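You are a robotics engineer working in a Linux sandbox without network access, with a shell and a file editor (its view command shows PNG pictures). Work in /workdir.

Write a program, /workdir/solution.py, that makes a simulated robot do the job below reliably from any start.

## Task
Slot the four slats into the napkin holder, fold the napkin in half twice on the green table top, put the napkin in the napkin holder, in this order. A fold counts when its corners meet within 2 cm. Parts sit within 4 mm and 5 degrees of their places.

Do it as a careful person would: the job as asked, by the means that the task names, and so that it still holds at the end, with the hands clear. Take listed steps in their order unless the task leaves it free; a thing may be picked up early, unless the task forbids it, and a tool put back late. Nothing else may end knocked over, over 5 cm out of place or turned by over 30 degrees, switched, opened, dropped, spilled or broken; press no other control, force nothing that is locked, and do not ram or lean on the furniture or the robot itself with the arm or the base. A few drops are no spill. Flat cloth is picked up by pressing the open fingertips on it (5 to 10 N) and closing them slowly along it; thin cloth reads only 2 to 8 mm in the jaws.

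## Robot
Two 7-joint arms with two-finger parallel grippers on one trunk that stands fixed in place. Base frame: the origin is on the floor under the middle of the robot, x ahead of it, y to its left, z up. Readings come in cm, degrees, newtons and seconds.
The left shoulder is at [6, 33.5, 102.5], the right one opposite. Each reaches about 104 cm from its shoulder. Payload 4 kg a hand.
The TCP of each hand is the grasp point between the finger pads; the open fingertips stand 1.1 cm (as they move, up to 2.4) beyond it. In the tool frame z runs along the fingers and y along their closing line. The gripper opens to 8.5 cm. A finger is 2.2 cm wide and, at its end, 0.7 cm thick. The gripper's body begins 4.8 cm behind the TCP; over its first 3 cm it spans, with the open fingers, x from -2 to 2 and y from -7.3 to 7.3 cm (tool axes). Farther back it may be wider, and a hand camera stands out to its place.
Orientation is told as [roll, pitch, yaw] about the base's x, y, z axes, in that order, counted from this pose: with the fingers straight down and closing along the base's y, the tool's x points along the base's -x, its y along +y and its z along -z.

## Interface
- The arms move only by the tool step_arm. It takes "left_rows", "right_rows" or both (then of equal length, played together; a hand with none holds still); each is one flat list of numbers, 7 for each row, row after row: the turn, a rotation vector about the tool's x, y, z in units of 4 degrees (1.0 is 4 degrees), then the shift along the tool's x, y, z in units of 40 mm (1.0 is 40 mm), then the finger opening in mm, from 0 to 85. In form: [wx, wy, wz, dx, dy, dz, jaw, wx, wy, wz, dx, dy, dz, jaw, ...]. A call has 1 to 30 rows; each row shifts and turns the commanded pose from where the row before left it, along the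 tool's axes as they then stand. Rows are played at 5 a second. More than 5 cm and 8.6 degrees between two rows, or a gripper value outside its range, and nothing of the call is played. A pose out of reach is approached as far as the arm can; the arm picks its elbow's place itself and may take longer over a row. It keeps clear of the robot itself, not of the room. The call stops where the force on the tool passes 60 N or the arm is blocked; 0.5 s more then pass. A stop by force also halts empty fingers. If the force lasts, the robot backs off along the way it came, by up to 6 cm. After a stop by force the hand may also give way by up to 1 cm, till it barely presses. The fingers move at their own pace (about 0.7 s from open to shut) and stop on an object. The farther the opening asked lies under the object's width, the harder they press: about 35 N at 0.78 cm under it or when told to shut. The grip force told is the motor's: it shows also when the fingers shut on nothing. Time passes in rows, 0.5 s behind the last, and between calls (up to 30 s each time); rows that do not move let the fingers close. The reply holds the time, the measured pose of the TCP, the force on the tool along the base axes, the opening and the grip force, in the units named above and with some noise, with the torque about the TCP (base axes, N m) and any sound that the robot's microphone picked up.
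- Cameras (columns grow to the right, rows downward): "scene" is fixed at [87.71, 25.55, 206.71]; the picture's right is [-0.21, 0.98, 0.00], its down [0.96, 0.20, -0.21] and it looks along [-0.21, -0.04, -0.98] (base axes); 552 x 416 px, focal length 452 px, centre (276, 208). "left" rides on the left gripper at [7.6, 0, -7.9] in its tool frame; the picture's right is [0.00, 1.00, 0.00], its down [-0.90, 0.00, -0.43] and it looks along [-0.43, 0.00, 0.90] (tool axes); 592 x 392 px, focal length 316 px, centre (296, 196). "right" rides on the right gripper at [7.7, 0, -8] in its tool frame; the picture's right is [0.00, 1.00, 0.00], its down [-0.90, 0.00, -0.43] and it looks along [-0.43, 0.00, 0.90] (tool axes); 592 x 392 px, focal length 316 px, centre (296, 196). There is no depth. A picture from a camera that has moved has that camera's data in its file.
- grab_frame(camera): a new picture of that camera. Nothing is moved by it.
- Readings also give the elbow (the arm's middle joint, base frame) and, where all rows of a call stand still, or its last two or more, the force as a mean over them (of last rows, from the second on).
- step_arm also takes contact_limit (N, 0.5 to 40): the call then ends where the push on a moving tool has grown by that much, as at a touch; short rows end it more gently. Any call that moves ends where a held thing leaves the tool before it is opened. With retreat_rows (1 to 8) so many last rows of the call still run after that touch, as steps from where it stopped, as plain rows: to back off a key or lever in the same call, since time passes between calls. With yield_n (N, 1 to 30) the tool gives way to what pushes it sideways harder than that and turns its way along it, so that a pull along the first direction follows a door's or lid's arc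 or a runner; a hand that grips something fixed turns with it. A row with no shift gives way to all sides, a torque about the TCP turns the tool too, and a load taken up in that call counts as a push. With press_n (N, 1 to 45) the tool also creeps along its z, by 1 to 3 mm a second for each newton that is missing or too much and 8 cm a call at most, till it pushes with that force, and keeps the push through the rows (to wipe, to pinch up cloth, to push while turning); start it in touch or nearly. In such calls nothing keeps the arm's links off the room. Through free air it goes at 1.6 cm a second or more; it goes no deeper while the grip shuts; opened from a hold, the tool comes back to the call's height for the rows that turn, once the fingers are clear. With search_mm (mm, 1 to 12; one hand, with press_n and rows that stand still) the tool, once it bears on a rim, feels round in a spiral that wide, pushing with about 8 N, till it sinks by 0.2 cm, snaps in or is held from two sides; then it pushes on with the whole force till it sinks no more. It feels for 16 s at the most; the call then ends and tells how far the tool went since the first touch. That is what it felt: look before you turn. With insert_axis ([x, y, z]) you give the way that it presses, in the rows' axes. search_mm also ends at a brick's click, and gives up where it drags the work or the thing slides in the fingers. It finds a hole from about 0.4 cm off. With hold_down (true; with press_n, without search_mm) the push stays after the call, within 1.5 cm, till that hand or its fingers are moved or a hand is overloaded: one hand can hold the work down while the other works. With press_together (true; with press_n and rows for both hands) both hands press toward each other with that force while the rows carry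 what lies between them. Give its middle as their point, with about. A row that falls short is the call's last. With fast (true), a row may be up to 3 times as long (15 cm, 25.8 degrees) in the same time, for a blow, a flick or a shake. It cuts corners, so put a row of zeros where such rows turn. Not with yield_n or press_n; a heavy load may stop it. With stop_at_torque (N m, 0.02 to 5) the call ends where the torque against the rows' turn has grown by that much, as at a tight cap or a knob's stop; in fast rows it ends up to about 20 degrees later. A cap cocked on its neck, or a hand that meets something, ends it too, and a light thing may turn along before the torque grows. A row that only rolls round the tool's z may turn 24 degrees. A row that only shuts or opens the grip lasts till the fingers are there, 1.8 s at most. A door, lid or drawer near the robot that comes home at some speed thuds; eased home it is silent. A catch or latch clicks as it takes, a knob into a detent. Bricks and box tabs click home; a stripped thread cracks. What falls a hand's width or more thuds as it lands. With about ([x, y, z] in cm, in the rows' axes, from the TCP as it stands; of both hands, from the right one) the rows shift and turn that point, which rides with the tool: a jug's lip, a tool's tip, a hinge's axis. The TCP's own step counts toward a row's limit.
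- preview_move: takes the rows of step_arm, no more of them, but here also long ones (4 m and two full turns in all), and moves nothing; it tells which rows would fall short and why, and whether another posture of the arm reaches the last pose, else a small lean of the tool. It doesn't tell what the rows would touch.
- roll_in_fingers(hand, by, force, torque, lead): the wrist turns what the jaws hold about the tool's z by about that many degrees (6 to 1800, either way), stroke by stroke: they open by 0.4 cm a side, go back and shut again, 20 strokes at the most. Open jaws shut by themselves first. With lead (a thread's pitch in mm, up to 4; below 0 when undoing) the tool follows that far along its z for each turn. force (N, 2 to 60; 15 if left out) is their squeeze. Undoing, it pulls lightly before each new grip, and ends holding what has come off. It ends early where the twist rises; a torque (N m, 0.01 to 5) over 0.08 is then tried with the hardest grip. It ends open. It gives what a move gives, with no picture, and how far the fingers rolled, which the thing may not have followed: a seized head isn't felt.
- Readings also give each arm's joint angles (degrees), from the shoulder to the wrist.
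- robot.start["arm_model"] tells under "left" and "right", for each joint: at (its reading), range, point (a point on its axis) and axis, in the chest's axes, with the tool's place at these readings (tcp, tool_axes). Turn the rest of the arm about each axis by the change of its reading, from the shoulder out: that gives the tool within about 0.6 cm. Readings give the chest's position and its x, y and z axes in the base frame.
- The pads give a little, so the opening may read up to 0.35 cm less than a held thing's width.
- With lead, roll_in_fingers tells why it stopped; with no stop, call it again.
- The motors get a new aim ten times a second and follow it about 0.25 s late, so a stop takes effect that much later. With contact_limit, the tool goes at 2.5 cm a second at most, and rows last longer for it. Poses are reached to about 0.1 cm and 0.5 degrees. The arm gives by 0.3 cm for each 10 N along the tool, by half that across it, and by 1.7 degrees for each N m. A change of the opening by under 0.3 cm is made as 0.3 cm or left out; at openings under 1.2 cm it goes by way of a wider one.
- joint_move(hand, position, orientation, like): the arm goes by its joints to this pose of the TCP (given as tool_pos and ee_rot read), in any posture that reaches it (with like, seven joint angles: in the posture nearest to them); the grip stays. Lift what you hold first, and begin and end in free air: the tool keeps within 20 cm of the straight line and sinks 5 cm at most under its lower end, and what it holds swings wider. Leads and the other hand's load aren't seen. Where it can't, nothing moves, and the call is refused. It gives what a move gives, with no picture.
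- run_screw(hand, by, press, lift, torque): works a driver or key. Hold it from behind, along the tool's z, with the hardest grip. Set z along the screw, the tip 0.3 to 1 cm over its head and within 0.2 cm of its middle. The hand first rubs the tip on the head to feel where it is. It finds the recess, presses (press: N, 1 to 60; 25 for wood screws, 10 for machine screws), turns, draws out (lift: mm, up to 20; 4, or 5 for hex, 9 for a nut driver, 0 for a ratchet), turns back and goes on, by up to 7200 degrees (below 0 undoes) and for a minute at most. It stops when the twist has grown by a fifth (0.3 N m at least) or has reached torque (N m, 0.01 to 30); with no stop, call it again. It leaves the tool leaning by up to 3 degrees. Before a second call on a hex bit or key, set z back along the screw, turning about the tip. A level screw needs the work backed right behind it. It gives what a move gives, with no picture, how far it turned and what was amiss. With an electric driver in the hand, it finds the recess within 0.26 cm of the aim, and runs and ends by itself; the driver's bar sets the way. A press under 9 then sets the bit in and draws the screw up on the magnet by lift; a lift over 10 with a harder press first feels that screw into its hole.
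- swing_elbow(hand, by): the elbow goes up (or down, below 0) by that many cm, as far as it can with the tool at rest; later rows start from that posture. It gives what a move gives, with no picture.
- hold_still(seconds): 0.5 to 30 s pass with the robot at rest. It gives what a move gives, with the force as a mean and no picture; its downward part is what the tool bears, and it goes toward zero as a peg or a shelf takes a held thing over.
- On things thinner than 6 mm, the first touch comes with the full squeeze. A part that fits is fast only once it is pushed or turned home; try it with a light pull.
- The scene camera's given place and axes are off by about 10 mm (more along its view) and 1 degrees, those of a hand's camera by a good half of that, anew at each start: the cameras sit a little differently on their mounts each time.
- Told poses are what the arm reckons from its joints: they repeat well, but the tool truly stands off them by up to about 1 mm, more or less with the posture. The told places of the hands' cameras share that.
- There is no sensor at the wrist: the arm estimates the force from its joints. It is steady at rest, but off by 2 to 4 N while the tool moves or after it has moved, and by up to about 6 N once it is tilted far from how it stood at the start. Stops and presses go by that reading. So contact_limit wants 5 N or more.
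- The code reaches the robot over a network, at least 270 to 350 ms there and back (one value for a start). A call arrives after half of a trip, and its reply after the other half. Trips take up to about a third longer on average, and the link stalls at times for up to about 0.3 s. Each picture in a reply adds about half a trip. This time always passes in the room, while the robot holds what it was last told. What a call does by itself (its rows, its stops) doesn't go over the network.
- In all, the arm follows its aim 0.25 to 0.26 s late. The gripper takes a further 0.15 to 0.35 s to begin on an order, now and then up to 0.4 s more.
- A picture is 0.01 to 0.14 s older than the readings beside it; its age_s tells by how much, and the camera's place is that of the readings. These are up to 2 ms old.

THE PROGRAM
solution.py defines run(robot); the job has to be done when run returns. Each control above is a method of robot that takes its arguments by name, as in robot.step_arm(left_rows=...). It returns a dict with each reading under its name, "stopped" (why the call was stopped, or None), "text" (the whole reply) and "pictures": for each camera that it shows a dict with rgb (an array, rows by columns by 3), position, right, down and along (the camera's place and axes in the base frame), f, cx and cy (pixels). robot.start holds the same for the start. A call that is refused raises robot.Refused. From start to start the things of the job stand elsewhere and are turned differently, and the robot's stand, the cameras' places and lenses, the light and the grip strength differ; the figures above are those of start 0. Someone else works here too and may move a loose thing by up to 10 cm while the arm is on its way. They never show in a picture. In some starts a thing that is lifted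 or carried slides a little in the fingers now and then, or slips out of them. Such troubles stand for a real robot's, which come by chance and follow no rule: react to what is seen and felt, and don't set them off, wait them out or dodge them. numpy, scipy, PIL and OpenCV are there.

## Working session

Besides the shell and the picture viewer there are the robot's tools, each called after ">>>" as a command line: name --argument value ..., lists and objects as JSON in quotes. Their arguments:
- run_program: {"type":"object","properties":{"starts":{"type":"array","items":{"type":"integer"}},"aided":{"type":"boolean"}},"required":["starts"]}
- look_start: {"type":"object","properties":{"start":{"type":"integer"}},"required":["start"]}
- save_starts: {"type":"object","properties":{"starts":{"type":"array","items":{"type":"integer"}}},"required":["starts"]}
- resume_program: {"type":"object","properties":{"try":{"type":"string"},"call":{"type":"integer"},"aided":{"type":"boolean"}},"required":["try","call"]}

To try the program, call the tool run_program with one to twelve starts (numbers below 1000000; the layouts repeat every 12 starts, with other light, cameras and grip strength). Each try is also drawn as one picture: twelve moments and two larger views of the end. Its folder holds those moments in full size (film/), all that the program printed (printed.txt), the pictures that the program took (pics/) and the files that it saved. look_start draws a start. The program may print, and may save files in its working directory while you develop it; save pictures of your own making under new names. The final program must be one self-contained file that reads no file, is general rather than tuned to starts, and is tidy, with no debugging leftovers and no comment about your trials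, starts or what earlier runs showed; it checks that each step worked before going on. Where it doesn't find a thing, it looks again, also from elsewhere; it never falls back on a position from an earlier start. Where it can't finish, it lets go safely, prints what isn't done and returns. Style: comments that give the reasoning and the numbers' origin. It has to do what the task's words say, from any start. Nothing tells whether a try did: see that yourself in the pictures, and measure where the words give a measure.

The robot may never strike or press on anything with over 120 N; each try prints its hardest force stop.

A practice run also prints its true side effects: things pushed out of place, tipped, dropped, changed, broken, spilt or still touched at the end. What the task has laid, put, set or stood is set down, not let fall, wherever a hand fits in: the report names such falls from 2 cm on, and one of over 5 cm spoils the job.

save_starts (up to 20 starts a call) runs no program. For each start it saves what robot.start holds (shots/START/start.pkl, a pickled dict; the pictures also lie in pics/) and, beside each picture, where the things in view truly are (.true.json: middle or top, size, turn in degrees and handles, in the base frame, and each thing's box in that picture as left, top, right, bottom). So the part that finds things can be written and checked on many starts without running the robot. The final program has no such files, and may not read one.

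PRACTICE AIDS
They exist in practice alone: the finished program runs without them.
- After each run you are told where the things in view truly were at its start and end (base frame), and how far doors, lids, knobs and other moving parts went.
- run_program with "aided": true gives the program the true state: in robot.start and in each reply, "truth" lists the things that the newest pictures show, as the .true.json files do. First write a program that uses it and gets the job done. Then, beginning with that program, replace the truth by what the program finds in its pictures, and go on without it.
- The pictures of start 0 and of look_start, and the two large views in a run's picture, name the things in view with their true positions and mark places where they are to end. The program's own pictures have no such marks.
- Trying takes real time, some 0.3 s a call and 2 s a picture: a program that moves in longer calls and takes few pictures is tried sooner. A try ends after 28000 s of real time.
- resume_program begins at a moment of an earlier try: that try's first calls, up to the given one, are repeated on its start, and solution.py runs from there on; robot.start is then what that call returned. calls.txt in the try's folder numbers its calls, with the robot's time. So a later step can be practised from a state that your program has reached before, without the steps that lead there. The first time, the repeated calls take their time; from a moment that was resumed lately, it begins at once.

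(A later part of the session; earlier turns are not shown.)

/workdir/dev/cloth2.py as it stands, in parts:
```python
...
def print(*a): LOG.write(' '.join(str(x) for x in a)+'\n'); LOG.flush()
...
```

```bash
cd /workdir && cat dev/dbg.py dev/c4.py dev/e12.py && cat dev/mm.py dev/sum.sh dev/mock.py
```

```text
import pickle
LOG=open('log.txt','w')
def log(*a): LOG.write(' '.join(str(np.round(x,2).tolist()) if isinstance(x,(np.ndarray,np.floating,float)) else str(x) for x in a)+'\n'); LOG.flush()
LAY={(66.6,-10.3):0,(68.3,-7.4):1,(67.8,-7.4):2,(73.1,-8.2):3,(71.3,-13.0):4,(64.1,-9.2):5,(70.8,-8.5):6,(74.6,-11.8):7,(66.6,-6.0):8,(72.5,-11.8):9,(71.2,-7.2):10,(69.6,-6.3):11}
def thing(r,name,key='centre'): return [t for t in r['truth'] if t['name']==name and key in t]
_play=Arms.play
def play(s,rows,**o):
    ok=_play(s,rows,**o)
    for l in s.reading['text'].split('\n'):
        if 'stops so far' not in l and not l.startswith(('time','left_','right_','chest','left joints','right joints')): log('     >',s.reading['time'],l)
    return ok
Arms.play=play
def show(b,tag,hs=HANDS):
    L=b.reading
    log(tag,'t',L['time'],*[f"| {h[0]} {L[h+'_tool_pos']} {split_axes(b.pose(h)[1]).round(1).tolist()} F{L[h+'_contact_force']} w{L[h+'_width']} g{L[h+'_gripper_force']}" for h in hs])
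def grab(b,c): return b.robot.grab_frame(camera=c)
def nap(b,tag='',cam='scene'):
    n=thing(grab(b,cam),'napkin')
    if not n: log('  no napkin'); return
    n=n[0]; C=np.array(n['own_corners'])
    D=np.linalg.norm(C[:,None]-C[None],axis=2)
    log('   napkin',tag,n['own_corners'],'top',n['top_z'],'open',n['lies_open'],'D',np.sort(D[np.triu_indices(4,1)]).round(1).tolist()); return C
def lin(a,b,n): return [np.array(a,float)+(np.array(b,float)-np.array(a,float))*t for t in np.linspace(0,1,n+1)[1:]]
UP=np.array([0,0,1.0]); TABLE=74.0
def nrm(v): v=np.array(v,float); v[2]=0; return v/np.linalg.norm(v)
def tip_pose(tip,axes,jaw=0.0):
    "tip: xy of fingertips' middle, z of their lowest edge"
    drop=1.1*abs(axes[2,0])+(jaw/2+.7)*abs(axes[2,1])
    return np.asarray(tip,float)+UP*drop-axes[:,2]*tip_reach(jaw),axes
def easy(b,h,tip,head,least=0,jaw=0.0,want=1.5):
    d=nrm(np.asarray(tip)-b.shoulder[h]); best=None
    for t in sorted(np.arange(-30,62,1.0),key=abs):
        p=tip_pose(tip,join_axes([head,least+t*d[0],t*d[1]]),jaw); m=b.margin(h,*p)
        if m>=want: return (*p,jaw)
        if best is None or m>best[0]: best=m,(*p,jaw)
    return best[1]
def go(b,ways,step=4):
    t=b.reading['time']; ok=b.follow(ways,step)
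    log('   margins',[round(float(min(b.margin(h,*w[:2]) for w in ways[h])),1) for h in ways],'n',max(map(len,ways.values())),'lean',[round(max(np.hypot(*split_axes(w[1])[1:]) for w in ways[h])) for h in ways],'dt',round(b.reading['time']-t,1))
def upright(b,h,g,head,W):
    for t in range(0,50,2):
        for s in (1,-1):
            R=aim(head,s*t)
            if min(b.margin(h,*tip_pose(g+UP*z,R,W)) for z in (0,3))>.4: return R
    return aim(head)
def pinch(b,G,H,W,F=8):
    R={h:upright(b,h,G[h],H[h],W) for h in G}
    go(b,{h:[easy(b,h,G[h]+UP*8,H[h],0,W),(*tip_pose(G[h]+UP*2,R[h],W),W)] for h in G},3)
    b.follow({h:[(*tip_pose(G[h]+UP*.25,R[h],W),W)] for h in G},1)
    b.grip(G,*[W]*5,press_n=F); show(b,'pressed',G)
    b.grip(G,*np.linspace(W,0,int(W/.6)+1)[1:],0,0,press_n=F); show(b,'closed',G)
    p={h:b.pose(h) for h in G}
    b.follow({h:[(p[h][0]+[0,0,1.2],p[h][1])] for h in G},.4)
def rect(c,size,yaw):
    a,d=unit(yaw)*size[0]/2,unit(yaw+90)*size[1]/2; c=np.array(c,float)
    return np.array([c+a+d,c-a+d,c-a-d,c+a-d])[:,:2]
def gap(P,Q):
    best=-1e9
    for X in (P,Q):
        for i in (0,1):
            n=X[i+1]-X[i]; n=n/np.linalg.norm(n)
            best=max(best,(P@n).min()-(Q@n).max(),(Q@n).min()-(P@n).max())
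    return best
def obstacles(truth): return [rect(t['centre'],t['size'],t['yaw']) for t in truth if 'centre' in t and t['name'] in('napkin holder','side slat','slotted block')]
def free_place(obs,size,want):
    best=None
    for x in np.arange(want[0],want[0]+10,.5):
        for y in np.arange(want[1]-8,want[1]+8,.5):
            g=min(gap(rect([x,y,0],size,0),o) for o in obs)
            s=min(g,2.0)-.1*(x-want[0])-.03*abs(y-want[1])
            if best is None or s>best[0]: best=s,x,y,g
    log('place',best); return np.array([best[1],best[2],74.1])
SG={'left':.5,'right':-.5}
def spread(b,u,F,W):
    b.grip(HANDS,0,0,0,0,press_n=F); show(b,'press')
    pp={h:b.pose(h) for h in HANDS}
    b.follow({h:[(pp[h][0]-u*w/2,pp[h][1],w) for w in list(np.arange(1.3,W,.55))+[W,W]] for h in HANDS},press_n=F); show(b,'spread')
    pp={h:b.pose(h) for h in HANDS}
    b.follow({h:[(pp[h][0]+UP*2,pp[h][1]),(pp[h][0]-pp[h][1][:,2]*12,pp[h][1],5)] for h in HANDS},2)
def take(b,G,H,W,least):
    if least['right']:
        pinch(b,{'right':G['right']},H,W)
        go(b,{'right':[easy(b,'right',G['right']+UP*1.2,H['right'],least['right'])]})
        pinch(b,{'left':G['left']},H,W)
    else: pinch(b,G,H,W)
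    grab(b,'left');grab(b,'right')
def fold_under(b,A,B,u,H,W,e,s,par,tag,mid,u1,least,full=32.3):
    F,WO,shoot,over,bulge=par
    v=nrm(A-B); A=A.copy();B=B.copy();A[2]=B[2]=74.1
    G={'left':A+u*e-v*s[0],'right':B+u*e+v*s[1]}
    take(b,G,H,W,least)
    hem=4.85; L=full-hem; span=np.linalg.norm(G['left']-G['right'])-.2; c=(G['left']+G['right'])/2
    turn=wrap(azimuth_of(u1)-azimuth_of(u))
    def ways(keys): return {h:[easy(b,h,k[:3]+turn_z(k[3])@v*span*SG[h],H[h]+k[3],least[h]) for k in keys] for h in HANDS}
    half=full/2; top=L-half-over
    k0=[*(c+UP*1.2),0];k1=[*(c+u*3+UP*L*.6),0];k2=[*(mid-u1*1.5+UP*(L+1.5)),turn];k3=[*(mid+u1*(half+over+1.5)+UP*top),turn]
    go(b,ways(lin(k0,k1,9)+lin(k1,k2,9))); nap(b,tag+'hang','left')
    go(b,ways(lin(k2,k3,22)))
    C=nap(b,tag+'half','left'); grab(b,'right')
    v1=turn_z(turn)@v; u=u1
    low=C[np.argsort(C@u)[:2]]; low=low[np.argsort(-(low@v1))]
    if tag=='f2':
        low=C[np.argsort(C[:,2])[:2]].mean(0); low=np.array([low+v1*np.linalg.norm(A-B),low])
    T={'left':low[0]+u*hem-v1*s[0],'right':low[1]+u*hem+v1*s[1]}
    P={}; z=74.1+(.3 if tag=='f1' else .5)
    for h in HANDS:
        p0=np.array(k3[:3])+v1*span*SG[h]; p2=T[h].copy(); p2[2]=z; p1=p2-u*shoot+UP*1.6
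        P[h]=[easy(b,h,p,H[h]+turn,least[h]) for p in [p0+(p1-p0)*t+(UP-u)*.707*bulge*4*t*(1-t) for t in np.linspace(0,1,15)[1:]]+lin(p1,p2,3)]
    go(b,P); show(b,'down'); nap(b,tag+'down','left'); grab(b,'right')
    spread(b,u,F,WO)
    C=nap(b,tag,'left'); grab(b,'right'); return C

def sweep(b,h,pin,u,head,W,lean,F,still=True):
    "pin: where the inner pad's face stands; u inward"
    R=join_axes([head,*(u[:2]*lean)]); g=pin-u*W/2; g[2]=74.0
    go(b,{h:[(*tip_pose(g+UP*8,R,W),W),(*tip_pose(g+UP*2,R,W),W)]},3)
    b.follow({h:[(*tip_pose(g+UP*.3,R,W),W)]},1)
    b.grip([h],*[W]*5,press_n=F); show(b,'pressed',[h]); p,R=b.pose(h)
    ws=list(np.linspace(W,0,int(W/.55)+1)[1:])+[0,0]
    b.follow({h:[(p+u*(W-w)/2*still,R,w) for w in ws]},press_n=F); show(b,'closed',[h]); p,R=b.pose(h)
    b.follow({h:[(p+UP*1.5,R)]},.5)
    nap(b,'swept',h)
    t=p+R[:,2]*2.42; t[2]=74.1; return t
def unroll(b,u,F):
    pp={h:b.pose(h) for h in HANDS}
    b.follow({h:[(pp[h][0]+u*.5,pp[h][1],1.4),(pp[h][0]+u*.7+UP*.2,pp[h][1],2.0),(pp[h][0]+u*1.5+UP*.2,pp[h][1]),(pp[h][0]+u*2.4+UP*.2,pp[h][1])] for h in HANDS},.7)
    nap(b,'toppled','right')
    b.grip(HANDS,2,2,2,2,press_n=F)
    pp={h:b.pose(h) for h in HANDS}
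    b.follow({h:[(pp[h][0]-u*(w-2)/2,pp[h][1],w) for w in list(np.arange(2.6,6.3,.6))+[6.2,6.2]] for h in HANDS},press_n=F)
    pp={h:b.pose(h) for h in HANDS}
    b.follow({h:[(pp[h][0]+UP*2,pp[h][1]),(pp[h][0]-pp[h][1][:,2]*12,pp[h][1],5)] for h in HANDS},2)
def run(robot):
    b=Arms(robot)
    Hd=thing(robot.start,'napkin holder')[0]
    L=LAY[tuple(Hd['centre'][:2])]
    lean,F,mode,depth,W,still={0:(5,8,'under',3.2,4.3,1),1:(0,8,'over',3.2,4.3,1),2:(9,8,'under',3.2,4.3,1),3:(5,12,'over',3.2,4.3,1),4:(5,5,'under',3.2,4.3,1),5:(9,8,'over',3.2,4.3,1),
       7:(0,16,'under',5.4,4.5,1),9:(0,16,'under',5.4,4.5,0),11:(5,8,'over',2.0,3.2,1)}[L]
    log('variant',L,lean,F,mode,depth,W,still)
    C=np.array(thing(robot.start,'napkin')[0]['own_corners']); c=C.mean(0)
    def corner(sx,sy): return C[np.argmax((C-c)@[sx,sy,0])]
    A,B=corner(-1,1),corner(-1,-1); v=nrm(A-B); u=np.cross(v,UP); phi=azimuth_of(v)
    obs=obstacles(robot.start['truth']); X=np.array([1.,0,0]); Y=np.array([0,1.,0])
    p=free_place(obs,[19,34.6],[63.5,24])+Y*1.5
    b.follow({'left':[([50,45,98],aim(-90,0))],'right':[([50,5,98],aim(90,10))]})
    C1=fold_under(b,A,B,u,{'left':phi-180,'right':phi},4.3,3.25,(1.5,1.5),(4,4.6,.5,1.5,1),'f1',p-X*9.5,X,{'left':0,'right':0})
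    if 'mock' in robot.start: C1=np.array([p+[-9.5,16,0]]*2+[p+[-9.5,-16,0]]*2)
    near=C1[np.argsort(C1@v)]
    B2=near[:2].mean(0); far=near[2:].mean(0); u=nrm(far-B2); v=np.cross(u,UP); phi=azimuth_of(v); B2[2]=74.1
    H={'left':phi,'right':phi+180}; least={'left':0,'right':26}
    b.follow({'left':[(B2+v*12+[0,22,20],aim(phi,8))],'right':[(B2+[-4,-6,16],aim(phi+180,0))]})
    G={'right':sweep(b,'right',B2+u*depth+v*1.7,u,H['right'],W,lean,F,still)}
    go(b,{'right':[easy(b,'right',G['right']+UP*1.2,H['right'],26)]})
    G['left']=sweep(b,'left',B2+u*depth+v*14,u,H['left'],W,lean,F,still)
    c=(G['left']+G['right'])/2; span=12.1; hem=depth if depth<4 else 4.85; Lh=32.3-hem
    def ways(pts): return {h:[easy(b,h,k+v*span*SG[h],H[h],least[h]) for k in pts] for h in HANDS}
    if mode=='over':
        end=far+v*7.85; end[2]=74.6
        go(b,ways([c+UP*1.2+(end+UP*1.5-c-UP*1.2)*t+UP*11*(1-abs(2*t-1)**1.6) for t in np.linspace(0,1,15)[1:9]]))
        C=nap(b,'f2half','right'); end=C[np.argsort(C[:,2])[:2]].mean(0)+v*7.85; end[2]=74.6
        go(b,ways([c+UP*1.2+(end+UP*1.5-c-UP*1.2)*t+UP*11*(1-abs(2*t-1)**1.6) for t in np.linspace(0,1,22)[13:]]+[end]))
        nap(b,'f2down','right'); grab(b,'left'); pp={h:b.pose(h) for h in HANDS}
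        b.grip(HANDS,1.6)
        b.follow({h:[(pp[h][0]-pp[h][1][:,2]*3,pp[h][1]),(pp[h][0]-pp[h][1][:,2]*12,pp[h][1],5)] for h in HANDS},1)
    else:
        e0=c-u*depth
        k1=c+u*3+UP*Lh*.6; k2=e0+UP*(Lh+1.5); k2b=e0+u*3+UP*(Lh-2); k2c=e0+u*10+UP*(Lh-4); k3=e0+u*24+UP*(Lh-17.6)
        go(b,ways(lin(c+UP*1.2,k1,9)+lin(k1,k2,7))); nap(b,'f2hang','left')
        go(b,ways(lin(k2,k2b,5)+lin(k2b,k2c,7)+lin(k2c,k3,14)))
        C=nap(b,'f2half','right'); grab(b,'left')
        end=C[np.argsort(C[:,2])[:2]].mean(0)+v*7.85+u*hem; end[2]=74.6; p1=end-u*.5+UP*1.6
        go(b,ways([k3+(p1-k3)*t+(UP-u)*.707*4*t*(1-t) for t in np.linspace(0,1,15)[1:]]+lin(p1,end,3))); nap(b,'f2down','right'); grab(b,'left')
        if depth<4: unroll(b,u,4)
        else: spread(b,u,4,4.6)
    nap(b,'f2','right'); grab(b,'left')
import sys,glob
from PIL import Image, ImageDraw
# usage: mm.py runglob from to cams cols scale [crop l t r b]
runs=sorted(glob.glob(f'/workdir/runs/{sys.argv[1]}'))
a,b,cams,cols,sc=int(sys.argv[2]),int(sys.argv[3]),sys.argv[4],int(sys.argv[5]),float(sys.argv[6])
crop=tuple(map(int,sys.argv[7:11])) if len(sys.argv)>7 else None
w,h=(592,416 if 's' in cams else 392) if not crop else (crop[2]-crop[0],crop[3]-crop[1])
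w,h=int(w*sc),int(h*sc); cells=[]
for run in runs:
    fs=sorted([f for f in glob.glob(run+'/pics/*.png') if a<=int(f.split('/')[-1].split('_')[0])<=b and f.split('_')[-1][0] in cams],key=lambda f:int(f.split('/')[-1].split('_')[0]))
    cells+=fs+[None]*(-len(fs)%cols)
W=Image.new('RGB',(w*cols,h*(len(cells)//cols)))
for i,f in enumerate(cells):
    if f is None: continue
    im=Image.open(f).convert('RGB')
    if crop: im=im.crop(crop)
    im=im.resize((int(im.width*sc),int(im.height*sc)),Image.LANCZOS); ImageDraw.Draw(im).text((3,3),f.split('/')[-3][4:]+' '+f.split('/')[-1][:-4],fill=(255,255,0))
    W.paste(im,((i%cols)*w,(i//cols)*h))
W.save('/workdir/z.png'); print(len(cells),W.size)
for d in /workdir/runs/$1*; do echo == $d; grep -h "variant\|napkin\|>" $d/log.txt | sed 's/\[\[.*\]\] top/top/' | cut -c1-${2:-170}; grep closed $d/log.txt | grep -o "w[0-9.]* g" | tr '\n' ' '; echo; done
"""dry run: kinematic robot with frozen truth and pictures. usage: mock.py [starts]"""
import sys,pickle,json,glob,runpy,os,copy,numpy as np,builtins,symtable
from scipy.spatial.transform import Rotation as Rot
D=np.diag([-1.,1,-1])
class Mock:
    class Refused(Exception): pass
    def __init__(s,n):
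        s.start=pickle.load(open(f'/workdir/shots/{n}/start.pkl','rb'))
        s.start['truth']=json.load(open(glob.glob(f'/workdir/shots/{n}/pics/*scene.true.json')[0]))['things']
        s.start['mock']=1; s.r=dict(s.start); s.calls=0
    def step_arm(s,**k):
        s.r=r=dict(s.r); n=0; s.calls+=1
        for h in('left','right'):
            if h+'_rows' not in k: continue
            rows=np.array(k[h+'_rows']).reshape(-1,7); assert 1<=len(rows)<=30 and n in(0,len(rows)); n=len(rows)
            p=np.array(r[h+'_tool_pos'],float); R=Rot.from_euler('xyz',r[h+'_ee_rot'],degrees=True).as_matrix()@D
            for w in rows:
                assert np.linalg.norm(w[3:6])*4<=5 and np.linalg.norm(w[:3])*4<=8.6 and 0<=w[6]<=85,w
                p=p+R@w[3:6]*4; R=R@Rot.from_rotvec(w[:3]*4,degrees=True).as_matrix()
            r[h+'_tool_pos']=p.tolist(); r[h+'_ee_rot']=Rot.from_matrix(R@D).as_euler('xyz',degrees=True).tolist(); r[h+'_width']=max(.2,rows[-1][6]/10)
        r['time']=r['time']+n*.2+.9; r['stopped']=None; r['text']=''; return r
    def grab_frame(s,camera): return s.r
    def hold_still(s,seconds): return s.r
def names(f):
    src=open(f).read(); top=symtable.symtable(src,f,'exec'); known={x.get_name() for x in top.get_symbols() if x.is_assigned() or x.is_imported() or x.is_namespace()}|set(dir(builtins))
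    def walk(t):
        for x in t.get_symbols():
            if x.is_global() and x.is_referenced() and x.get_name() not in known: print('UNDEFINED',x.get_name(),'in',t.get_name())
        for c in t.get_children(): walk(c)
    walk(top)
if __name__=='__main__':
    names('/workdir/solution.py'); os.makedirs('/tmp/mock',exist_ok=True); os.chdir('/tmp/mock')
    for n in sys.argv[1:]:
        m=Mock(int(n)); runpy.run_path('/workdir/solution.py')['run'](m); print(n,'ok',m.calls,'calls',round(m.r['time']),'s',[l.strip()[8:].split(' n ')[0] for l in open('log.txt') if 'margins' in l][:14])
```

```bash
cd /workdir && bash dev/sum.sh 012 150 | head -120; ls runs/012_start1/pics | grep png | tr '\n' ' '
```

```text
== /workdir/runs/012_start0
variant 0 5 8 under 3.2 4.3 1
   napkin f1hang top 104.6 open 0.09 D [25.6, 25.9, 32.1, 32.2, 40.6, 41.7]
   napkin f1half top 85.9 open 0.66 D [20.3, 21.3, 31.7, 32.3, 37.6, 38.7]
   napkin f1down top 76.1 open 0.51 D [3.4, 3.4, 31.5, 31.5, 32.1, 32.5]
   napkin f1 top 76.0 open 0.51 D [1.2, 2.7, 31.2, 31.5, 31.9, 32.3]
   napkin swept top 76.4 open 0.49 D [1.8, 2.8, 28.3, 28.5, 30.3, 30.5]
   napkin swept top 77.7 open 0.48 D [1.7, 3.6, 28.2, 28.4, 31.1, 31.3]
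   napkin f2hang top 106.8 open 0.16 D [13.4, 22.3, 22.3, 29.2, 29.3, 32.2]
   napkin f2half top 87.8 open 0.46 D [16.4, 17.5, 19.6, 23.0, 25.3, 30.3]
   napkin f2down top 77.5 open 0.33 D [9.2, 11.2, 12.8, 13.1, 19.4, 21.1]
   napkin toppled top 77.1 open 0.35 D [10.7, 10.9, 13.3, 13.8, 21.1, 21.8]
   napkin f2 top 77.1 open 0.35 D [9.5, 10.3, 12.8, 12.9, 18.6, 21.0]
w0.2 g w0.2 g w0.55 g w0.73 g 
== /workdir/runs/012_start1
variant 1 0 8 over 3.2 4.3 1
   napkin f1hang top 104.7 open 0.09 D [25.7, 25.9, 32.0, 32.2, 40.6, 41.8]
   napkin f1half top 85.9 open 0.68 D [20.8, 21.4, 31.5, 32.3, 37.5, 39.0]
   napkin f1down top 76.2 open 0.53 D [3.0, 3.4, 32.0, 32.2, 32.3, 32.4]
   napkin f1 top 75.8 open 0.54 D [0.6, 1.2, 32.0, 32.1, 32.2, 32.3]
   napkin swept top 77.3 open 0.51 D [0.6, 2.9, 28.7, 28.7, 28.7, 28.7]
   napkin swept top 79.1 open 0.46 D [0.6, 2.8, 28.3, 28.3, 28.3, 28.3]
   napkin f2half top 90.1 open 0.25 D [0.6, 2.8, 16.6, 16.6, 18.6, 18.7]
   napkin f2down top 78.7 open 0.23 D [0.3, 0.4, 0.7, 2.7, 2.8, 2.9]
   napkin f2 top 77.2 open 0.29 D [0.4, 1.3, 5.0, 5.1, 5.2, 5.3]
w0.2 g w0.2 g w0.24 g w0.24 g 
== /workdir/runs/012_start11
variant 11 5 8 over 2.0 3.2 1
   napkin f1hang top 104.6 open 0.1 D [25.7, 25.8, 31.9, 32.3, 40.5, 41.8]
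   napkin f1half top 86.0 open 0.68 D [20.3, 21.8, 31.6, 32.3, 37.6, 38.9]
   napkin f1down top 75.9 open 0.52 D [3.0, 3.8, 32.2, 32.2, 32.3, 32.5]
   napkin f1 top 75.7 open 0.54 D [0.7, 1.7, 32.1, 32.1, 32.2, 32.3]
   napkin swept top 75.8 open 0.53 D [0.7, 3.4, 30.2, 30.3, 31.8, 31.9]
   napkin swept top 76.9 open 0.52 D [0.7, 3.4, 30.1, 30.2, 32.1, 32.1]
   napkin f2half top 88.1 open 0.32 D [0.7, 16.6, 18.3, 18.3, 21.1, 21.4]
   napkin f2down top 78.5 open 0.31 D [0.7, 10.0, 10.8, 11.2, 20.7, 21.1]
   napkin f2 top 78.3 open 0.31 D [0.7, 9.6, 11.4, 11.8, 20.7, 21.1]
w0.44 g w0.21 g w0.15 g w0.65 g 
== /workdir/runs/012_start2
variant 2 9 8 under 3.2 4.3 1
   napkin f1hang top 104.6 open 0.1 D [25.9, 26.0, 32.0, 32.3, 40.8, 41.9]
   napkin f1half top 85.9 open 0.68 D [19.3, 23.0, 31.5, 31.9, 36.5, 39.5]
   napkin f1down top 76.0 open 0.49 D [2.9, 4.5, 30.6, 31.4, 31.7, 32.9]
   napkin f1 top 76.0 open 0.47 D [1.6, 1.9, 30.1, 31.0, 31.7, 32.6]
   napkin swept top 76.0 open 0.46 D [1.6, 1.8, 28.5, 28.5, 30.2, 30.2]
   napkin swept top 76.9 open 0.46 D [1.5, 1.8, 28.3, 28.6, 30.0, 30.2]
   napkin f2hang top 106.3 open 0.16 D [8.6, 23.4, 25.0, 28.9, 30.0, 31.3]
   napkin f2half top 87.6 open 0.4 D [9.0, 19.0, 20.0, 23.2, 24.4, 24.5]
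   napkin f2down top 78.5 open 0.33 D [9.1, 10.1, 12.7, 14.9, 20.3, 24.7]
   napkin toppled top 78.6 open 0.35 D [10.0, 10.1, 14.6, 15.2, 21.7, 24.7]
   napkin f2 top 78.4 open 0.33 D [10.4, 11.6, 12.0, 13.4, 21.7, 24.2]
w0.2 g w0.2 g w0.62 g w0.04 g 
== /workdir/runs/012_start3
variant 3 5 12 over 3.2 4.3 1
   napkin f1hang top 104.7 open 0.11 D [25.7, 25.7, 31.5, 32.1, 40.1, 41.7]
   napkin f1half top 85.9 open 0.66 D [20.0, 20.8, 31.7, 32.2, 37.3, 38.5]
   napkin f1down top 76.0 open 0.52 D [3.3, 3.4, 31.9, 32.1, 32.3, 32.4]
   napkin f1 top 75.9 open 0.53 D [0.7, 1.0, 32.1, 32.1, 32.3, 32.4]
   napkin swept top 75.8 open 0.5 D [0.3, 1.7, 28.6, 28.9, 29.7, 30.0]
   napkin swept top 77.6 open 0.49 D [0.4, 3.1, 28.7, 29.0, 31.1, 31.4]
   napkin f2half top 88.8 open 0.27 D [0.4, 14.9, 17.5, 17.7, 19.6, 19.7]
   napkin f2down top 77.3 open 0.25 D [0.6, 0.9, 1.0, 11.6, 11.8, 12.2]
   napkin f2 top 77.3 open 0.29 D [0.7, 3.0, 3.2, 11.8, 12.1, 14.8]
w0.2 g w0.2 g w0.2 g w0.2 g 
== /workdir/runs/012_start4
variant 4 5 5 under 3.2 4.3 1
   napkin f1hang top 104.6 open 0.09 D [25.6, 25.9, 32.1, 32.2, 40.7, 41.7]
   napkin f1half top 85.7 open 0.67 D [20.6, 21.4, 31.5, 32.3, 37.6, 38.7]
   napkin f1down top 75.9 open 0.52 D [3.0, 3.6, 31.9, 32.1, 32.1, 32.7]
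   napkin f1 top 75.8 open 0.54 D [1.1, 1.8, 31.6, 31.9, 32.1, 32.4]
   napkin swept top 75.7 open 0.52 D [1.7, 2.7, 29.1, 29.5, 30.8, 31.4]
   napkin swept top 76.4 open 0.52 D [1.7, 3.3, 29.1, 29.6, 31.9, 32.4]
   napkin f2hang top 106.0 open 0.14 D [3.9, 21.4, 21.6, 22.0, 31.0, 31.7]
   napkin f2half top 86.7 open 0.36 D [8.4, 21.6, 22.7, 24.1, 24.5, 28.3]
   napkin f2down top 78.1 open 0.3 D [10.1, 12.0, 12.0, 17.4, 23.1, 24.6]
   napkin toppled top 78.0 open 0.33 D [10.5, 11.9, 13.2, 19.7, 22.7, 24.8]
   napkin f2 top 78.0 open 0.35 D [11.9, 12.2, 12.4, 20.7, 21.4, 24.0]
w0.2 g w0.2 g w0.59 g w0.77 g 
== /workdir/runs/012_start5
variant 5 9 8 over 3.2 4.3 1
   napkin f1hang top 104.6 open 0.08 D [25.8, 25.9, 31.8, 32.2, 40.5, 41.8]
   napkin f1half top 86.0 open 0.67 D [20.0, 21.5, 31.8, 32.2, 37.6, 38.7]
   napkin f1down top 76.1 open 0.52 D [3.1, 3.7, 32.0, 32.3, 32.4, 32.5]
   napkin f1 top 75.9 open 0.53 D [0.6, 1.8, 31.9, 31.9, 32.2, 32.2]
   napkin swept top 75.9 open 0.51 D [0.5, 3.0, 28.9, 29.0, 30.6, 30.7]
   napkin swept top 77.2 open 0.51 D [0.5, 3.5, 29.4, 29.4, 31.9, 31.9]
   napkin f2half top 88.3 open 0.32 D [0.5, 18.0, 18.1, 18.2, 23.6, 23.8]
   napkin f2down top 79.0 open 0.33 D [0.6, 12.1, 12.3, 12.7, 24.7, 24.8]
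   napkin f2 top 78.5 open 0.35 D [0.6, 10.1, 16.4, 16.6, 25.0, 25.0]
w0.2 g w0.2 g w0.32 g w0.15 g 
== /workdir/runs/012_start7
variant 7 0 16 under 5.4 4.5 1
   napkin f1hang top 104.5 open 0.09 D [25.9, 26.0, 32.0, 32.2, 40.6, 42.0]
   napkin f1half top 86.0 open 0.68 D [20.1, 22.0, 31.6, 32.3, 37.9, 38.7]
   napkin f1down top 76.1 open 0.51 D [3.3, 3.3, 31.5, 31.6, 32.1, 32.6]
   napkin f1 top 75.9 open 0.52 D [0.7, 1.3, 31.2, 31.3, 32.1, 32.2]
   napkin swept top 76.3 open 0.49 D [0.8, 1.3, 27.6, 28.2, 28.9, 29.5]
   napkin swept top 78.3 open 0.47 D [0.4, 4.4, 27.1, 27.4, 31.4, 31.7]
   napkin f2hang top 105.8 open 0.16 D [11.9, 15.1, 19.6, 20.2, 25.0, 29.6]
   napkin f2half top 86.9 open 0.37 D [11.6, 14.0, 18.1, 19.2, 20.4, 26.3]
   napkin f2down top 78.5 open 0.27 D [7.5, 8.5, 10.5, 10.7, 14.1, 19.1]
   napkin f2 top 77.9 open 0.28 D [7.2, 7.2, 11.1, 12.6, 14.0, 19.0]
w0.19 g w0.19 g w0.19 g w0.16 g 
== /workdir/runs/012_start9
variant 9 0 16 under 5.4 4.5 0
   napkin f1hang top 104.5 open 0.09 D [26.0, 26.0, 32.1, 32.1, 40.6, 41.9]
   napkin f1half top 86.1 open 0.68 D [20.1, 21.7, 31.8, 32.4, 37.8, 38.8]
   napkin f1down top 76.0 open 0.51 D [3.0, 3.6, 32.1, 32.3, 32.3, 32.5]
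   napkin f1 top 75.9 open 0.54 D [0.3, 1.2, 32.1, 32.1, 32.2, 32.3]
   napkin swept top 76.3 open 0.49 D [0.4, 1.2, 28.4, 28.6, 28.9, 29.1]
   napkin swept top 78.4 open 0.46 D [0.2, 2.6, 27.4, 27.6, 29.0, 29.2]
   napkin f2hang top 106.1 open 0.11 D [2.0, 2.5, 25.2, 26.5, 26.6, 28.0]
   napkin f2half top 87.1 open 0.33 D [2.5, 3.5, 17.5, 18.4, 19.1, 19.9]
   napkin f2down top 78.3 open 0.26 D [2.3, 2.5, 3.5, 3.6, 4.2, 4.4]
   napkin f2 top 77.9 open 0.27 D [1.4, 1.5, 2.3, 3.2, 3.3, 3.5]
w0.2 g w0.2 g w0.48 g w0.11 g 
000_left.png 000_right.png 000_scene.png 011_left.png 012_right.png 015_left.png 018_left.png 019_right.png 022_left.png 023_right.png 028_left.png 029_right.png 038_right.png 047_left.png 050_right.png 052_right.png 053_left.png 057_right.png 058_left.png 
```

```bash
cd /workdir && python3 dev/mm.py '012_start1' 28 60 lr 3 0.9
```

```text
9 (1596, 1056)
```

View /workdir/z.png

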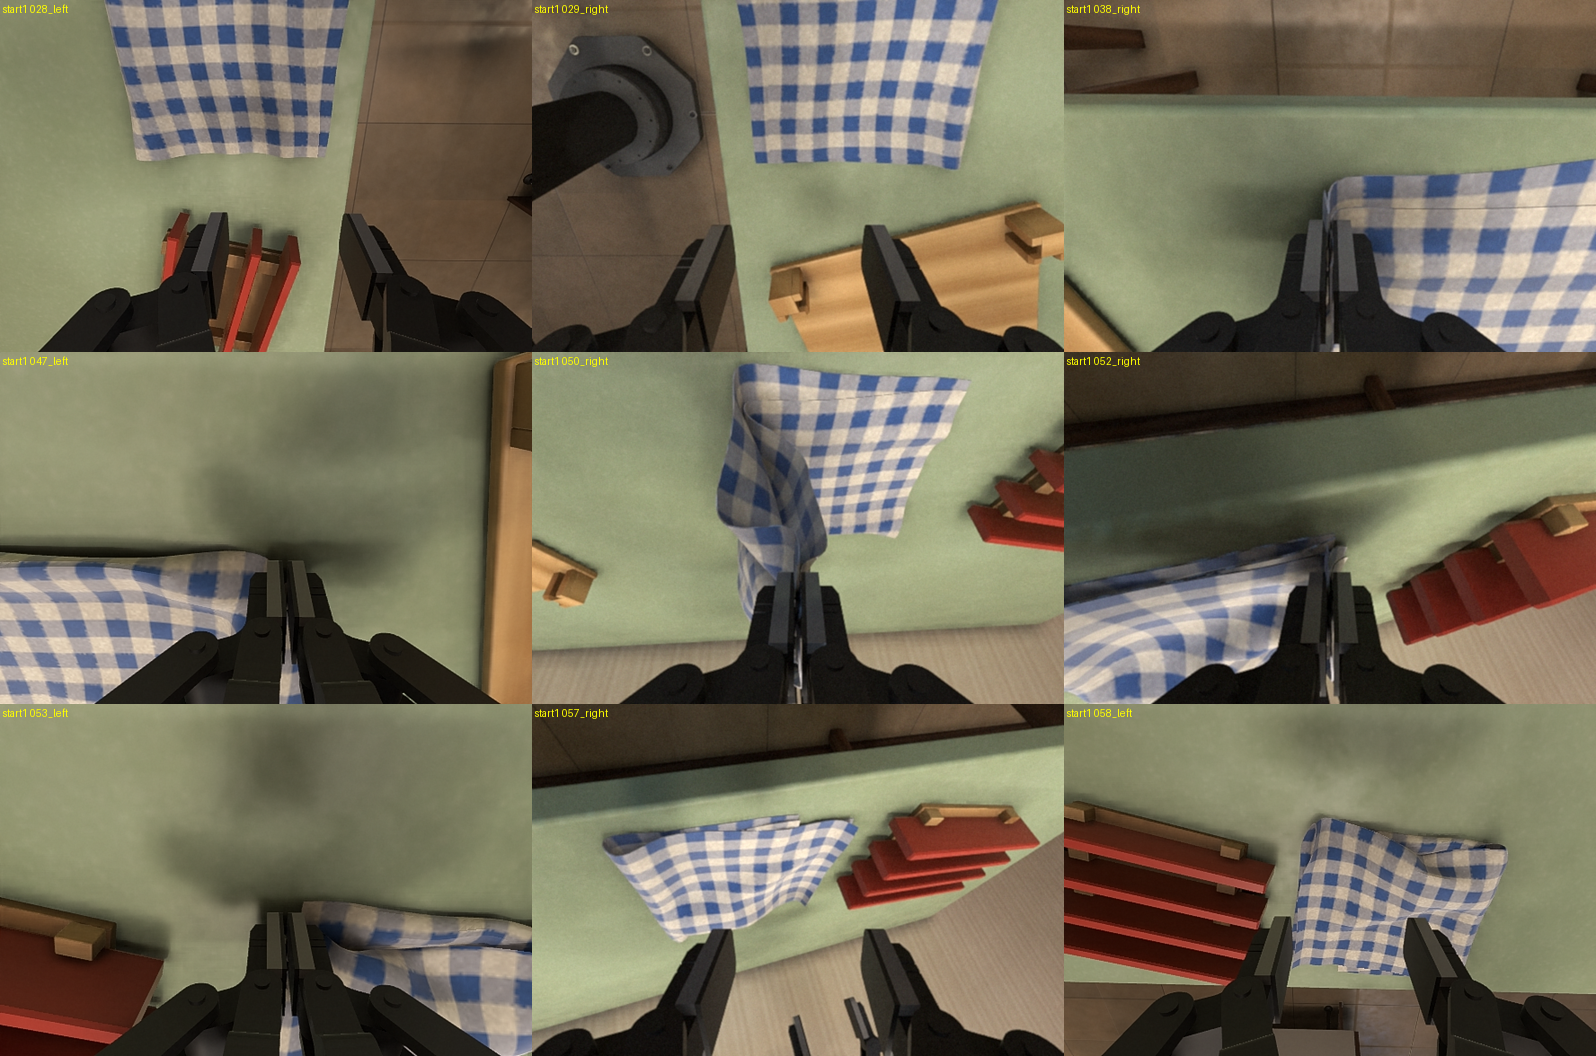

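```bash
cd /workdir && for d in runs/012_*; do echo $d; grep -h "napkin f1half\|napkin f1 " $d/log.txt | sed 's/ top.*//'; done; grep -h "napkin\|closed\|pressed" runs/012_start1/log.txt | sed 's/ top.*//' | cut -c1-220
```

```text
runs/012_start0
   napkin f1half [[72.7, 41.0, 82.4], [73.4, 9.3, 82.4], [53.8, 8.3, 74.1], [54.2, 40.6, 74.1]]
   napkin f1 [[53.1, 40.4, 74.1], [53.9, 8.5, 74.2], [52.8, 8.1, 74.1], [50.6, 39.5, 74.1]]
runs/012_start1
   napkin f1half [[72.7, 44.0, 82.5], [73.3, 12.5, 82.3], [53.6, 11.1, 74.1], [53.7, 43.4, 74.1]]
   napkin f1 [[52.9, 43.2, 74.2], [53.8, 11.2, 74.2], [52.6, 11.0, 74.1], [52.3, 43.3, 74.1]]
runs/012_start11
   napkin f1half [[72.6, 43.5, 82.3], [73.4, 11.9, 82.4], [53.3, 10.7, 74.1], [54.0, 43.0, 74.1]]
   napkin f1 [[53.8, 43.0, 74.2], [52.3, 10.9, 74.2], [50.6, 10.9, 74.1], [53.1, 43.0, 74.1]]
runs/012_start2
   napkin f1half [[72.5, 42.0, 82.7], [73.3, 10.5, 82.4], [51.9, 9.4, 74.1], [55.2, 41.1, 74.1]]
   napkin f1 [[54.4, 41.1, 74.1], [51.6, 9.5, 74.2], [49.8, 8.8, 74.1], [54.1, 39.5, 74.1]]
runs/012_start3
   napkin f1half [[72.8, 45.1, 82.4], [73.6, 13.4, 82.4], [54.6, 12.2, 74.1], [54.6, 44.4, 74.1]]
   napkin f1 [[55.7, 44.4, 74.1], [54.6, 12.3, 74.2], [53.9, 12.1, 74.1], [54.7, 44.4, 74.1]]
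runs/012_start4
   napkin f1half [[73.0, 39.9, 82.4], [73.3, 8.4, 82.3], [53.6, 7.4, 74.1], [54.2, 39.7, 74.1]]
   napkin f1 [[54.0, 39.6, 74.1], [53.4, 7.5, 74.2], [52.3, 7.2, 74.1], [52.3, 39.1, 74.1]]
runs/012_start5
   napkin f1half [[72.8, 41.5, 82.5], [73.5, 9.7, 82.4], [53.7, 8.9, 74.1], [54.6, 41.1, 74.1]]
   napkin f1 [[55.1, 41.0, 74.1], [54.1, 9.1, 74.2], [52.3, 8.9, 74.1], [54.5, 41.0, 74.1]]
runs/012_start7
   napkin f1half [[72.4, 41.4, 82.7], [73.5, 9.8, 82.4], [53.1, 9.0, 74.1], [54.2, 41.3, 74.1]]
   napkin f1 [[53.2, 41.2, 74.1], [52.9, 9.0, 74.2], [52.2, 9.1, 74.1], [52.2, 40.3, 74.1]]
runs/012_start9
   napkin f1half [[72.1, 41.6, 82.9], [73.5, 9.8, 82.5], [53.5, 8.7, 74.1], [54.0, 41.1, 74.1]]
   napkin f1 [[54.0, 41.0, 74.2], [53.3, 8.9, 74.2], [52.1, 8.8, 74.1], [53.7, 41.0, 74.1]]
pressed t 14.6 | l [61.66, 44.33, 76.27] [-91.3, 0.0, 0.0] F[-0.5, -0.8, 8.8] w4.39 g1.6 | r [61.07, 15.03, 76.32] [89.1, 0.1, 2.4] F[0.7, -1.5, 7.6] w4.35 g1.3
closed t 24.0 | l [61.72, 44.37, 76.48] [-91.4, 0.3, 0.1] F[1.0, -0.8, 6.9] w0.2 g45.0 | r [61.09, 15.09, 76.54] [89.2, 0.2, 2.2] F[1.9, 0.1, 7.4] w0.2 g44.6
   napkin f1hang [[51.8, 44.0, 101.7], [52.1, 12.0, 101.6], [53.7, 11.3, 75.8], [53.2, 43.5, 76.0]]
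   napkin f1half [[72.7, 44.0, 82.5], [73.3, 12.5, 82.3], [53.6, 11.1, 74.1], [53.7, 43.4, 74.1]]
   napkin f1down [[57.2, 43.3, 74.1], [56.8, 11.3, 74.2], [53.4, 11.1, 74.1], [54.2, 43.4, 74.1]]
   napkin f1 [[52.9, 43.2, 74.2], [53.8, 11.2, 74.2], [52.6, 11.0, 74.1], [52.3, 43.3, 74.1]]
pressed t 58.7 | r [54.98, 12.36, 76.28] [-179.1, 0.1, 0.5] F[-1.3, -1.1, 7.7] w4.39 g0.8
closed t 61.3 | r [55.15, 14.37, 76.57] [-179.3, 0.4, 0.4] F[0.1, -2.1, 9.2] w0.24 g45.1
   napkin swept [[52.8, 42.9, 74.2], [54.2, 14.4, 77.3], [52.7, 14.2, 74.8], [52.2, 42.9, 74.1]]
pressed t 70.9 | l [67.25, 12.45, 76.26] [1.1, 0.4, 0.1] F[-1.4, -0.5, 8.7] w4.35 g1.1
closed t 73.6 | l [67.3, 14.41, 76.49] [0.7, 0.3, -0.2] F[0.2, -3.7, 7.9] w0.24 g45.1
   napkin swept [[53.3, 42.5, 74.2], [53.6, 14.4, 77.6], [53.3, 14.2, 74.8], [52.7, 42.5, 74.1]]
   napkin f2half [[53.3, 42.5, 74.2], [52.9, 30.7, 88.6], [52.8, 30.7, 85.8], [52.7, 42.5, 74.1]]
   napkin f2down [[52.9, 42.8, 74.1], [52.9, 41.8, 76.7], [53.3, 42.6, 74.1], [52.6, 42.7, 74.0]]
   napkin f2 [[52.9, 42.6, 74.4], [54.3, 47.5, 74.1], [53.9, 47.4, 75.3], [52.6, 42.5, 74.1]]
```

```bash
cd /workdir && sed -n '/^def run/,$p' dev/e11.py; python3 - <<'E'
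import json,glob,numpy as np
for n in range(12):
    T=json.load(open(glob.glob(f'/workdir/shots/{n}/pics/*scene.true.json')[0]))['things']
    g=lambda s:[t for t in T if t['name']==s and 'centre' in t][0]
    h,b,p=g('napkin holder'),g('slotted block'),[t for t in T if t['name']=='napkin'][0]
    C=np.array(p['own_corners'])
    print(n,h['centre'][:2],h['yaw'],'|',b['centre'][:2],b['yaw'],'|',C[:,0].min(),C[:,0].max(),C[:,1].min(),C[:,1].max())
print(json.dumps(T)[:2500])
E
```

```text
def run(robot):
    b=Arms(robot)
    Hd=thing(robot.start,'napkin holder')[0]
    L=LAY[tuple(Hd['centre'][:2])]
    W,*par={0:(4.5,4,4.5,.5,2,1.5),1:(4.5,7,4.5,.5,2,1.5),2:(4.5,2.5,4.5,.5,2,1.5),3:(4.2,4,4.0,1,2,0),4:(4.2,4,5.2,0,1,1.5),5:(4.2,7,4.0,1,1,0),
       7:(4.5,4,5.2,1,3,1.5),9:(4.2,3,4.5,0,2,2.5)}[L]
    log('variant',L,W,par)
    C=np.array(thing(robot.start,'napkin')[0]['own_corners']); c=C.mean(0)
    def corner(sx,sy): return C[np.argmax((C-c)@[sx,sy,0])]
    A,B=corner(-1,1),corner(-1,-1); v=nrm(A-B); u=np.cross(v,UP); phi=azimuth_of(v)
    obs=obstacles(robot.start['truth']); X=np.array([1.,0,0]); Y=np.array([0,1.,0])
    p=free_place(obs,[19,32.6],[63,24])
    b.follow({'left':[([50,45,98],aim(-90,0))],'right':[([50,5,98],aim(90,10))]})
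    C1=fold_under(b,A,B,u,{'left':phi-180,'right':phi},W,3.25,(1.5,1.5),par,'f1',p-X*9.5,X,{'left':0,'right':0})
    if 'mock' in robot.start: C1=np.array([p+[-9.5,16,0]]*2+[p+[-9.5,-16,0]]*2)
    near=C1[np.argsort(C1@v)]
    B2=near[:2].mean(0); far=near[2:].mean(0); u2=nrm(far-B2); v2=np.cross(u2,UP); A2=B2+v2*16; phi=azimuth_of(v2)
    H={'left':phi,'right':phi+180}; least={'left':0,'right':24}
    b.follow({'left':[(A2+[-4,20,20],aim(phi,8))],'right':[(B2+[-4,-6,16],aim(phi+180,0))]})
    C2=fold_under(b,A2,B2,u2,H,W,3.25,(2.4,1.8),par,'f2',(A2+B2)/2*[1,1,0]+u2*3+UP*74.1,u2,least)
    if 'mock' in robot.start: C2=np.array([B2+u2*3]*4)
    B3=np.median(C2,axis=0); B3[2]=74.1
    u2,v2=v2,u2; phi=azimuth_of(v2); H={'left':phi,'right':phi-180}; least={'left':0,'right':0}
    G={'left':B3+u2*3.25+v2*13.6,'right':B3+u2*3.25+v2*1.8}
    b.follow({'left':[(G['left']+[0,12,16],aim(phi,0))],'right':[(G['right']+[-4,-12,18],aim(phi-180,0))]})
    take(b,G,H,W,least)
    turn=-55+(Hd['yaw']-phi+55)%90; c=(G['left']+G['right'])/2; span=11.6; u3=turn_z(turn)@u2; hc=np.array([*Hd['centre'][:2],75.1])+turn_z(turn)@v2*-.3
    def ways(keys): return {h:[easy(b,h,k[:3]+turn_z(k[3])@v2*span*SG[h],H[h]+k[3]) for k in keys] for h in HANDS}
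    k0=[*(c+UP*1.2),0];k1=[*(c+u2*4+UP*13),0];k1b=[*(c+u2*4+UP*18),0];k2=[*(hc+u3*8.5+UP*17),turn];k3=[*(hc+u3*8.5+UP*12.5),turn];k4=[*(hc-u3*3.6+UP*2.2),turn];k5=[*(hc-u3*3.0+UP*.6),turn]
    go(b,ways(lin(k0,k1,8)+lin(k1,k1b,2))); nap(b,'f3hang','left')
    go(b,ways(lin(k1b,k2,18)+lin(k2,k3,3))); nap(b,'f3over','left')
    go(b,ways(lin(k3,k4,14)+lin(k4,k5,3))); nap(b,'f3down','left')
    spread(b,u3,par[0],par[1]); nap(b,'f3','left'); grab(b,'right')
0 [66.6, -10.3] -163.0 | [64.2, 53.7] -126.0 | 50.0 83.2 8.5 42.4
1 [68.3, -7.4] 18.0 | [62.0, 59.1] -104.0 | 57.7 90.6 12.3 45.9
2 [67.8, -7.4] 89.0 | [68.0, 55.4] -122.0 | 58.9 92.9 8.8 43.4Traceback (most recent call last):
  File "<stdin>", line 5, in <module>
  File "<stdin>", line 4, in <lambda>
IndexError: list index out of range
```

```bash
cd /workdir && python3 - <<'E'
import json,glob,numpy as np
for n in range(12):
    T=[]
    for f in glob.glob(f'/workdir/shots/{n}/pics/*.true.json'): T+=json.load(open(f))['things']
    g=lambda s:([t for t in T if t['name']==s and 'centre' in t]+[{'centre':[0,0],'yaw':0}])[0]
    h,b,p=g('napkin holder'),g('slotted block'),[t for t in T if t['name']=='napkin'][0]
    C=np.array(p['own_corners'])
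    print(n,h['centre'][:2],h['yaw'],'|',b['centre'][:2],b['yaw'],'|',C[:,0].min(),C[:,0].max(),C[:,1].min(),C[:,1].max())
for t in json.load(open(glob.glob(f'/workdir/shots/0/pics/*scene.true.json')[0]))['things']: print(json.dumps(t)[:330])
E
```

```text
0 [66.6, -10.3] -163.0 | [64.2, 53.7] -126.0 | 50.0 83.2 8.5 42.4
1 [68.3, -7.4] 18.0 | [62.0, 59.1] -104.0 | 57.7 90.6 12.3 45.9
2 [67.8, -7.4] 89.0 | [68.0, 55.4] -122.0 | 58.9 92.9 8.8 43.4
3 [73.1, -8.2] 153.0 | [0, 0] 0 | 53.6 86.1 8.7 41.9
4 [71.3, -13.0] -146.0 | [63.3, 52.6] -100.0 | 56.8 91.1 8.2 41.8
5 [64.1, -9.2] 2.0 | [62.1, 54.3] -73.0 | 53.6 86.2 8.6 41.9
6 [70.8, -8.5] 118.0 | [63.8, 54.5] -70.0 | 53.6 86.2 8.6 41.9
7 [74.6, -11.8] 75.0 | [68.5, 53.9] -97.0 | 50.3 83.3 9.6 43.2
8 [66.6, -6.0] -89.0 | [68.9, 54.7] -113.0 | 57.2 90.8 8.6 41.5
9 [72.5, -11.8] -162.0 | [62.7, 58.6] -74.0 | 53.6 86.1 8.7 41.9
10 [71.2, -7.2] 72.0 | [65.1, 59.2] -117.0 | 56.6 89.6 6.5 40.1
11 [69.6, -6.3] -95.0 | [64.1, 58.0] -88.0 | 53.6 86.1 8.7 41.9
{"name": "napkin holder", "centre": [66.6, -10.3, 76.1], "size": [24.0, 24.0, 4.2], "yaw": -163.0, "tilt": 0, "foot_top_z": [74.0, 78.2], "box": [120, 160, 208, 249]}
{"name": "side slat", "centre": [60.1, 56.7, 76.6], "size": [19.3, 0.9, 4.0], "yaw": -126.0, "tilt": 0, "foot_top_z": [74.6, 78.6], "box": [367, 200, 419, 252]}
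{"name": "side slat", "centre": [62.8, 54.7, 76.6], "size": [19.3, 0.9, 4.0], "yaw": -126.0, "tilt": 0, "foot_top_z": [74.6, 78.6], "box": [359, 208, 411, 259]}
{"name": "side slat", "centre": [65.6, 52.7, 76.6], "size": [19.3, 0.9, 4.0], "yaw": -126.0, "tilt": 0, "foot_top_z": [74.6, 78.6], "box": [350, 215, 402, 267]}
{"name": "side slat", "centre": [68.3, 50.7, 76.6], "size": [19.3, 0.9, 4.0], "yaw": -126.0, "tilt": 0, "foot_top_z": [74.6, 78.6], "box": [342, 223, 394, 276]}
{"name": "napkin", "centre": [67.0, 25.1, 74.0], "corners": [[50.0, 10.1, 74.1], [82.2, 8.5, 74.1], [83.2, 40.8, 74.1], [51.0, 42.4, 74.1]], "top_z": 74.1, "own_corners": [[51.0, 42.4, 74.1], [50.0, 10.1, 74.1], [82.2, 8.5, 74.1], [83.2, 40.8, 74.1]], "lies_open": 1.0, "box": [215, 166, 347, 294]}
{"name": "green table top", "top": [79.8, 25.0, 74.0], "size": [119.0, 59.0], "yaw": -90.0}
{"name": "napkin holder", "top": [66.6, -10.3, 75.0], "size": [19.4, 19.4], "yaw": -163.0}
{"name": "slotted block", "centre": [64.2, 53.7, 74.9], "size": [14.0, 13.2, 1.8], "yaw": -126.0, "tilt": 0, "foot_top_z": [74.0, 75.8], "box": [346, 206, 411, 271]}
```

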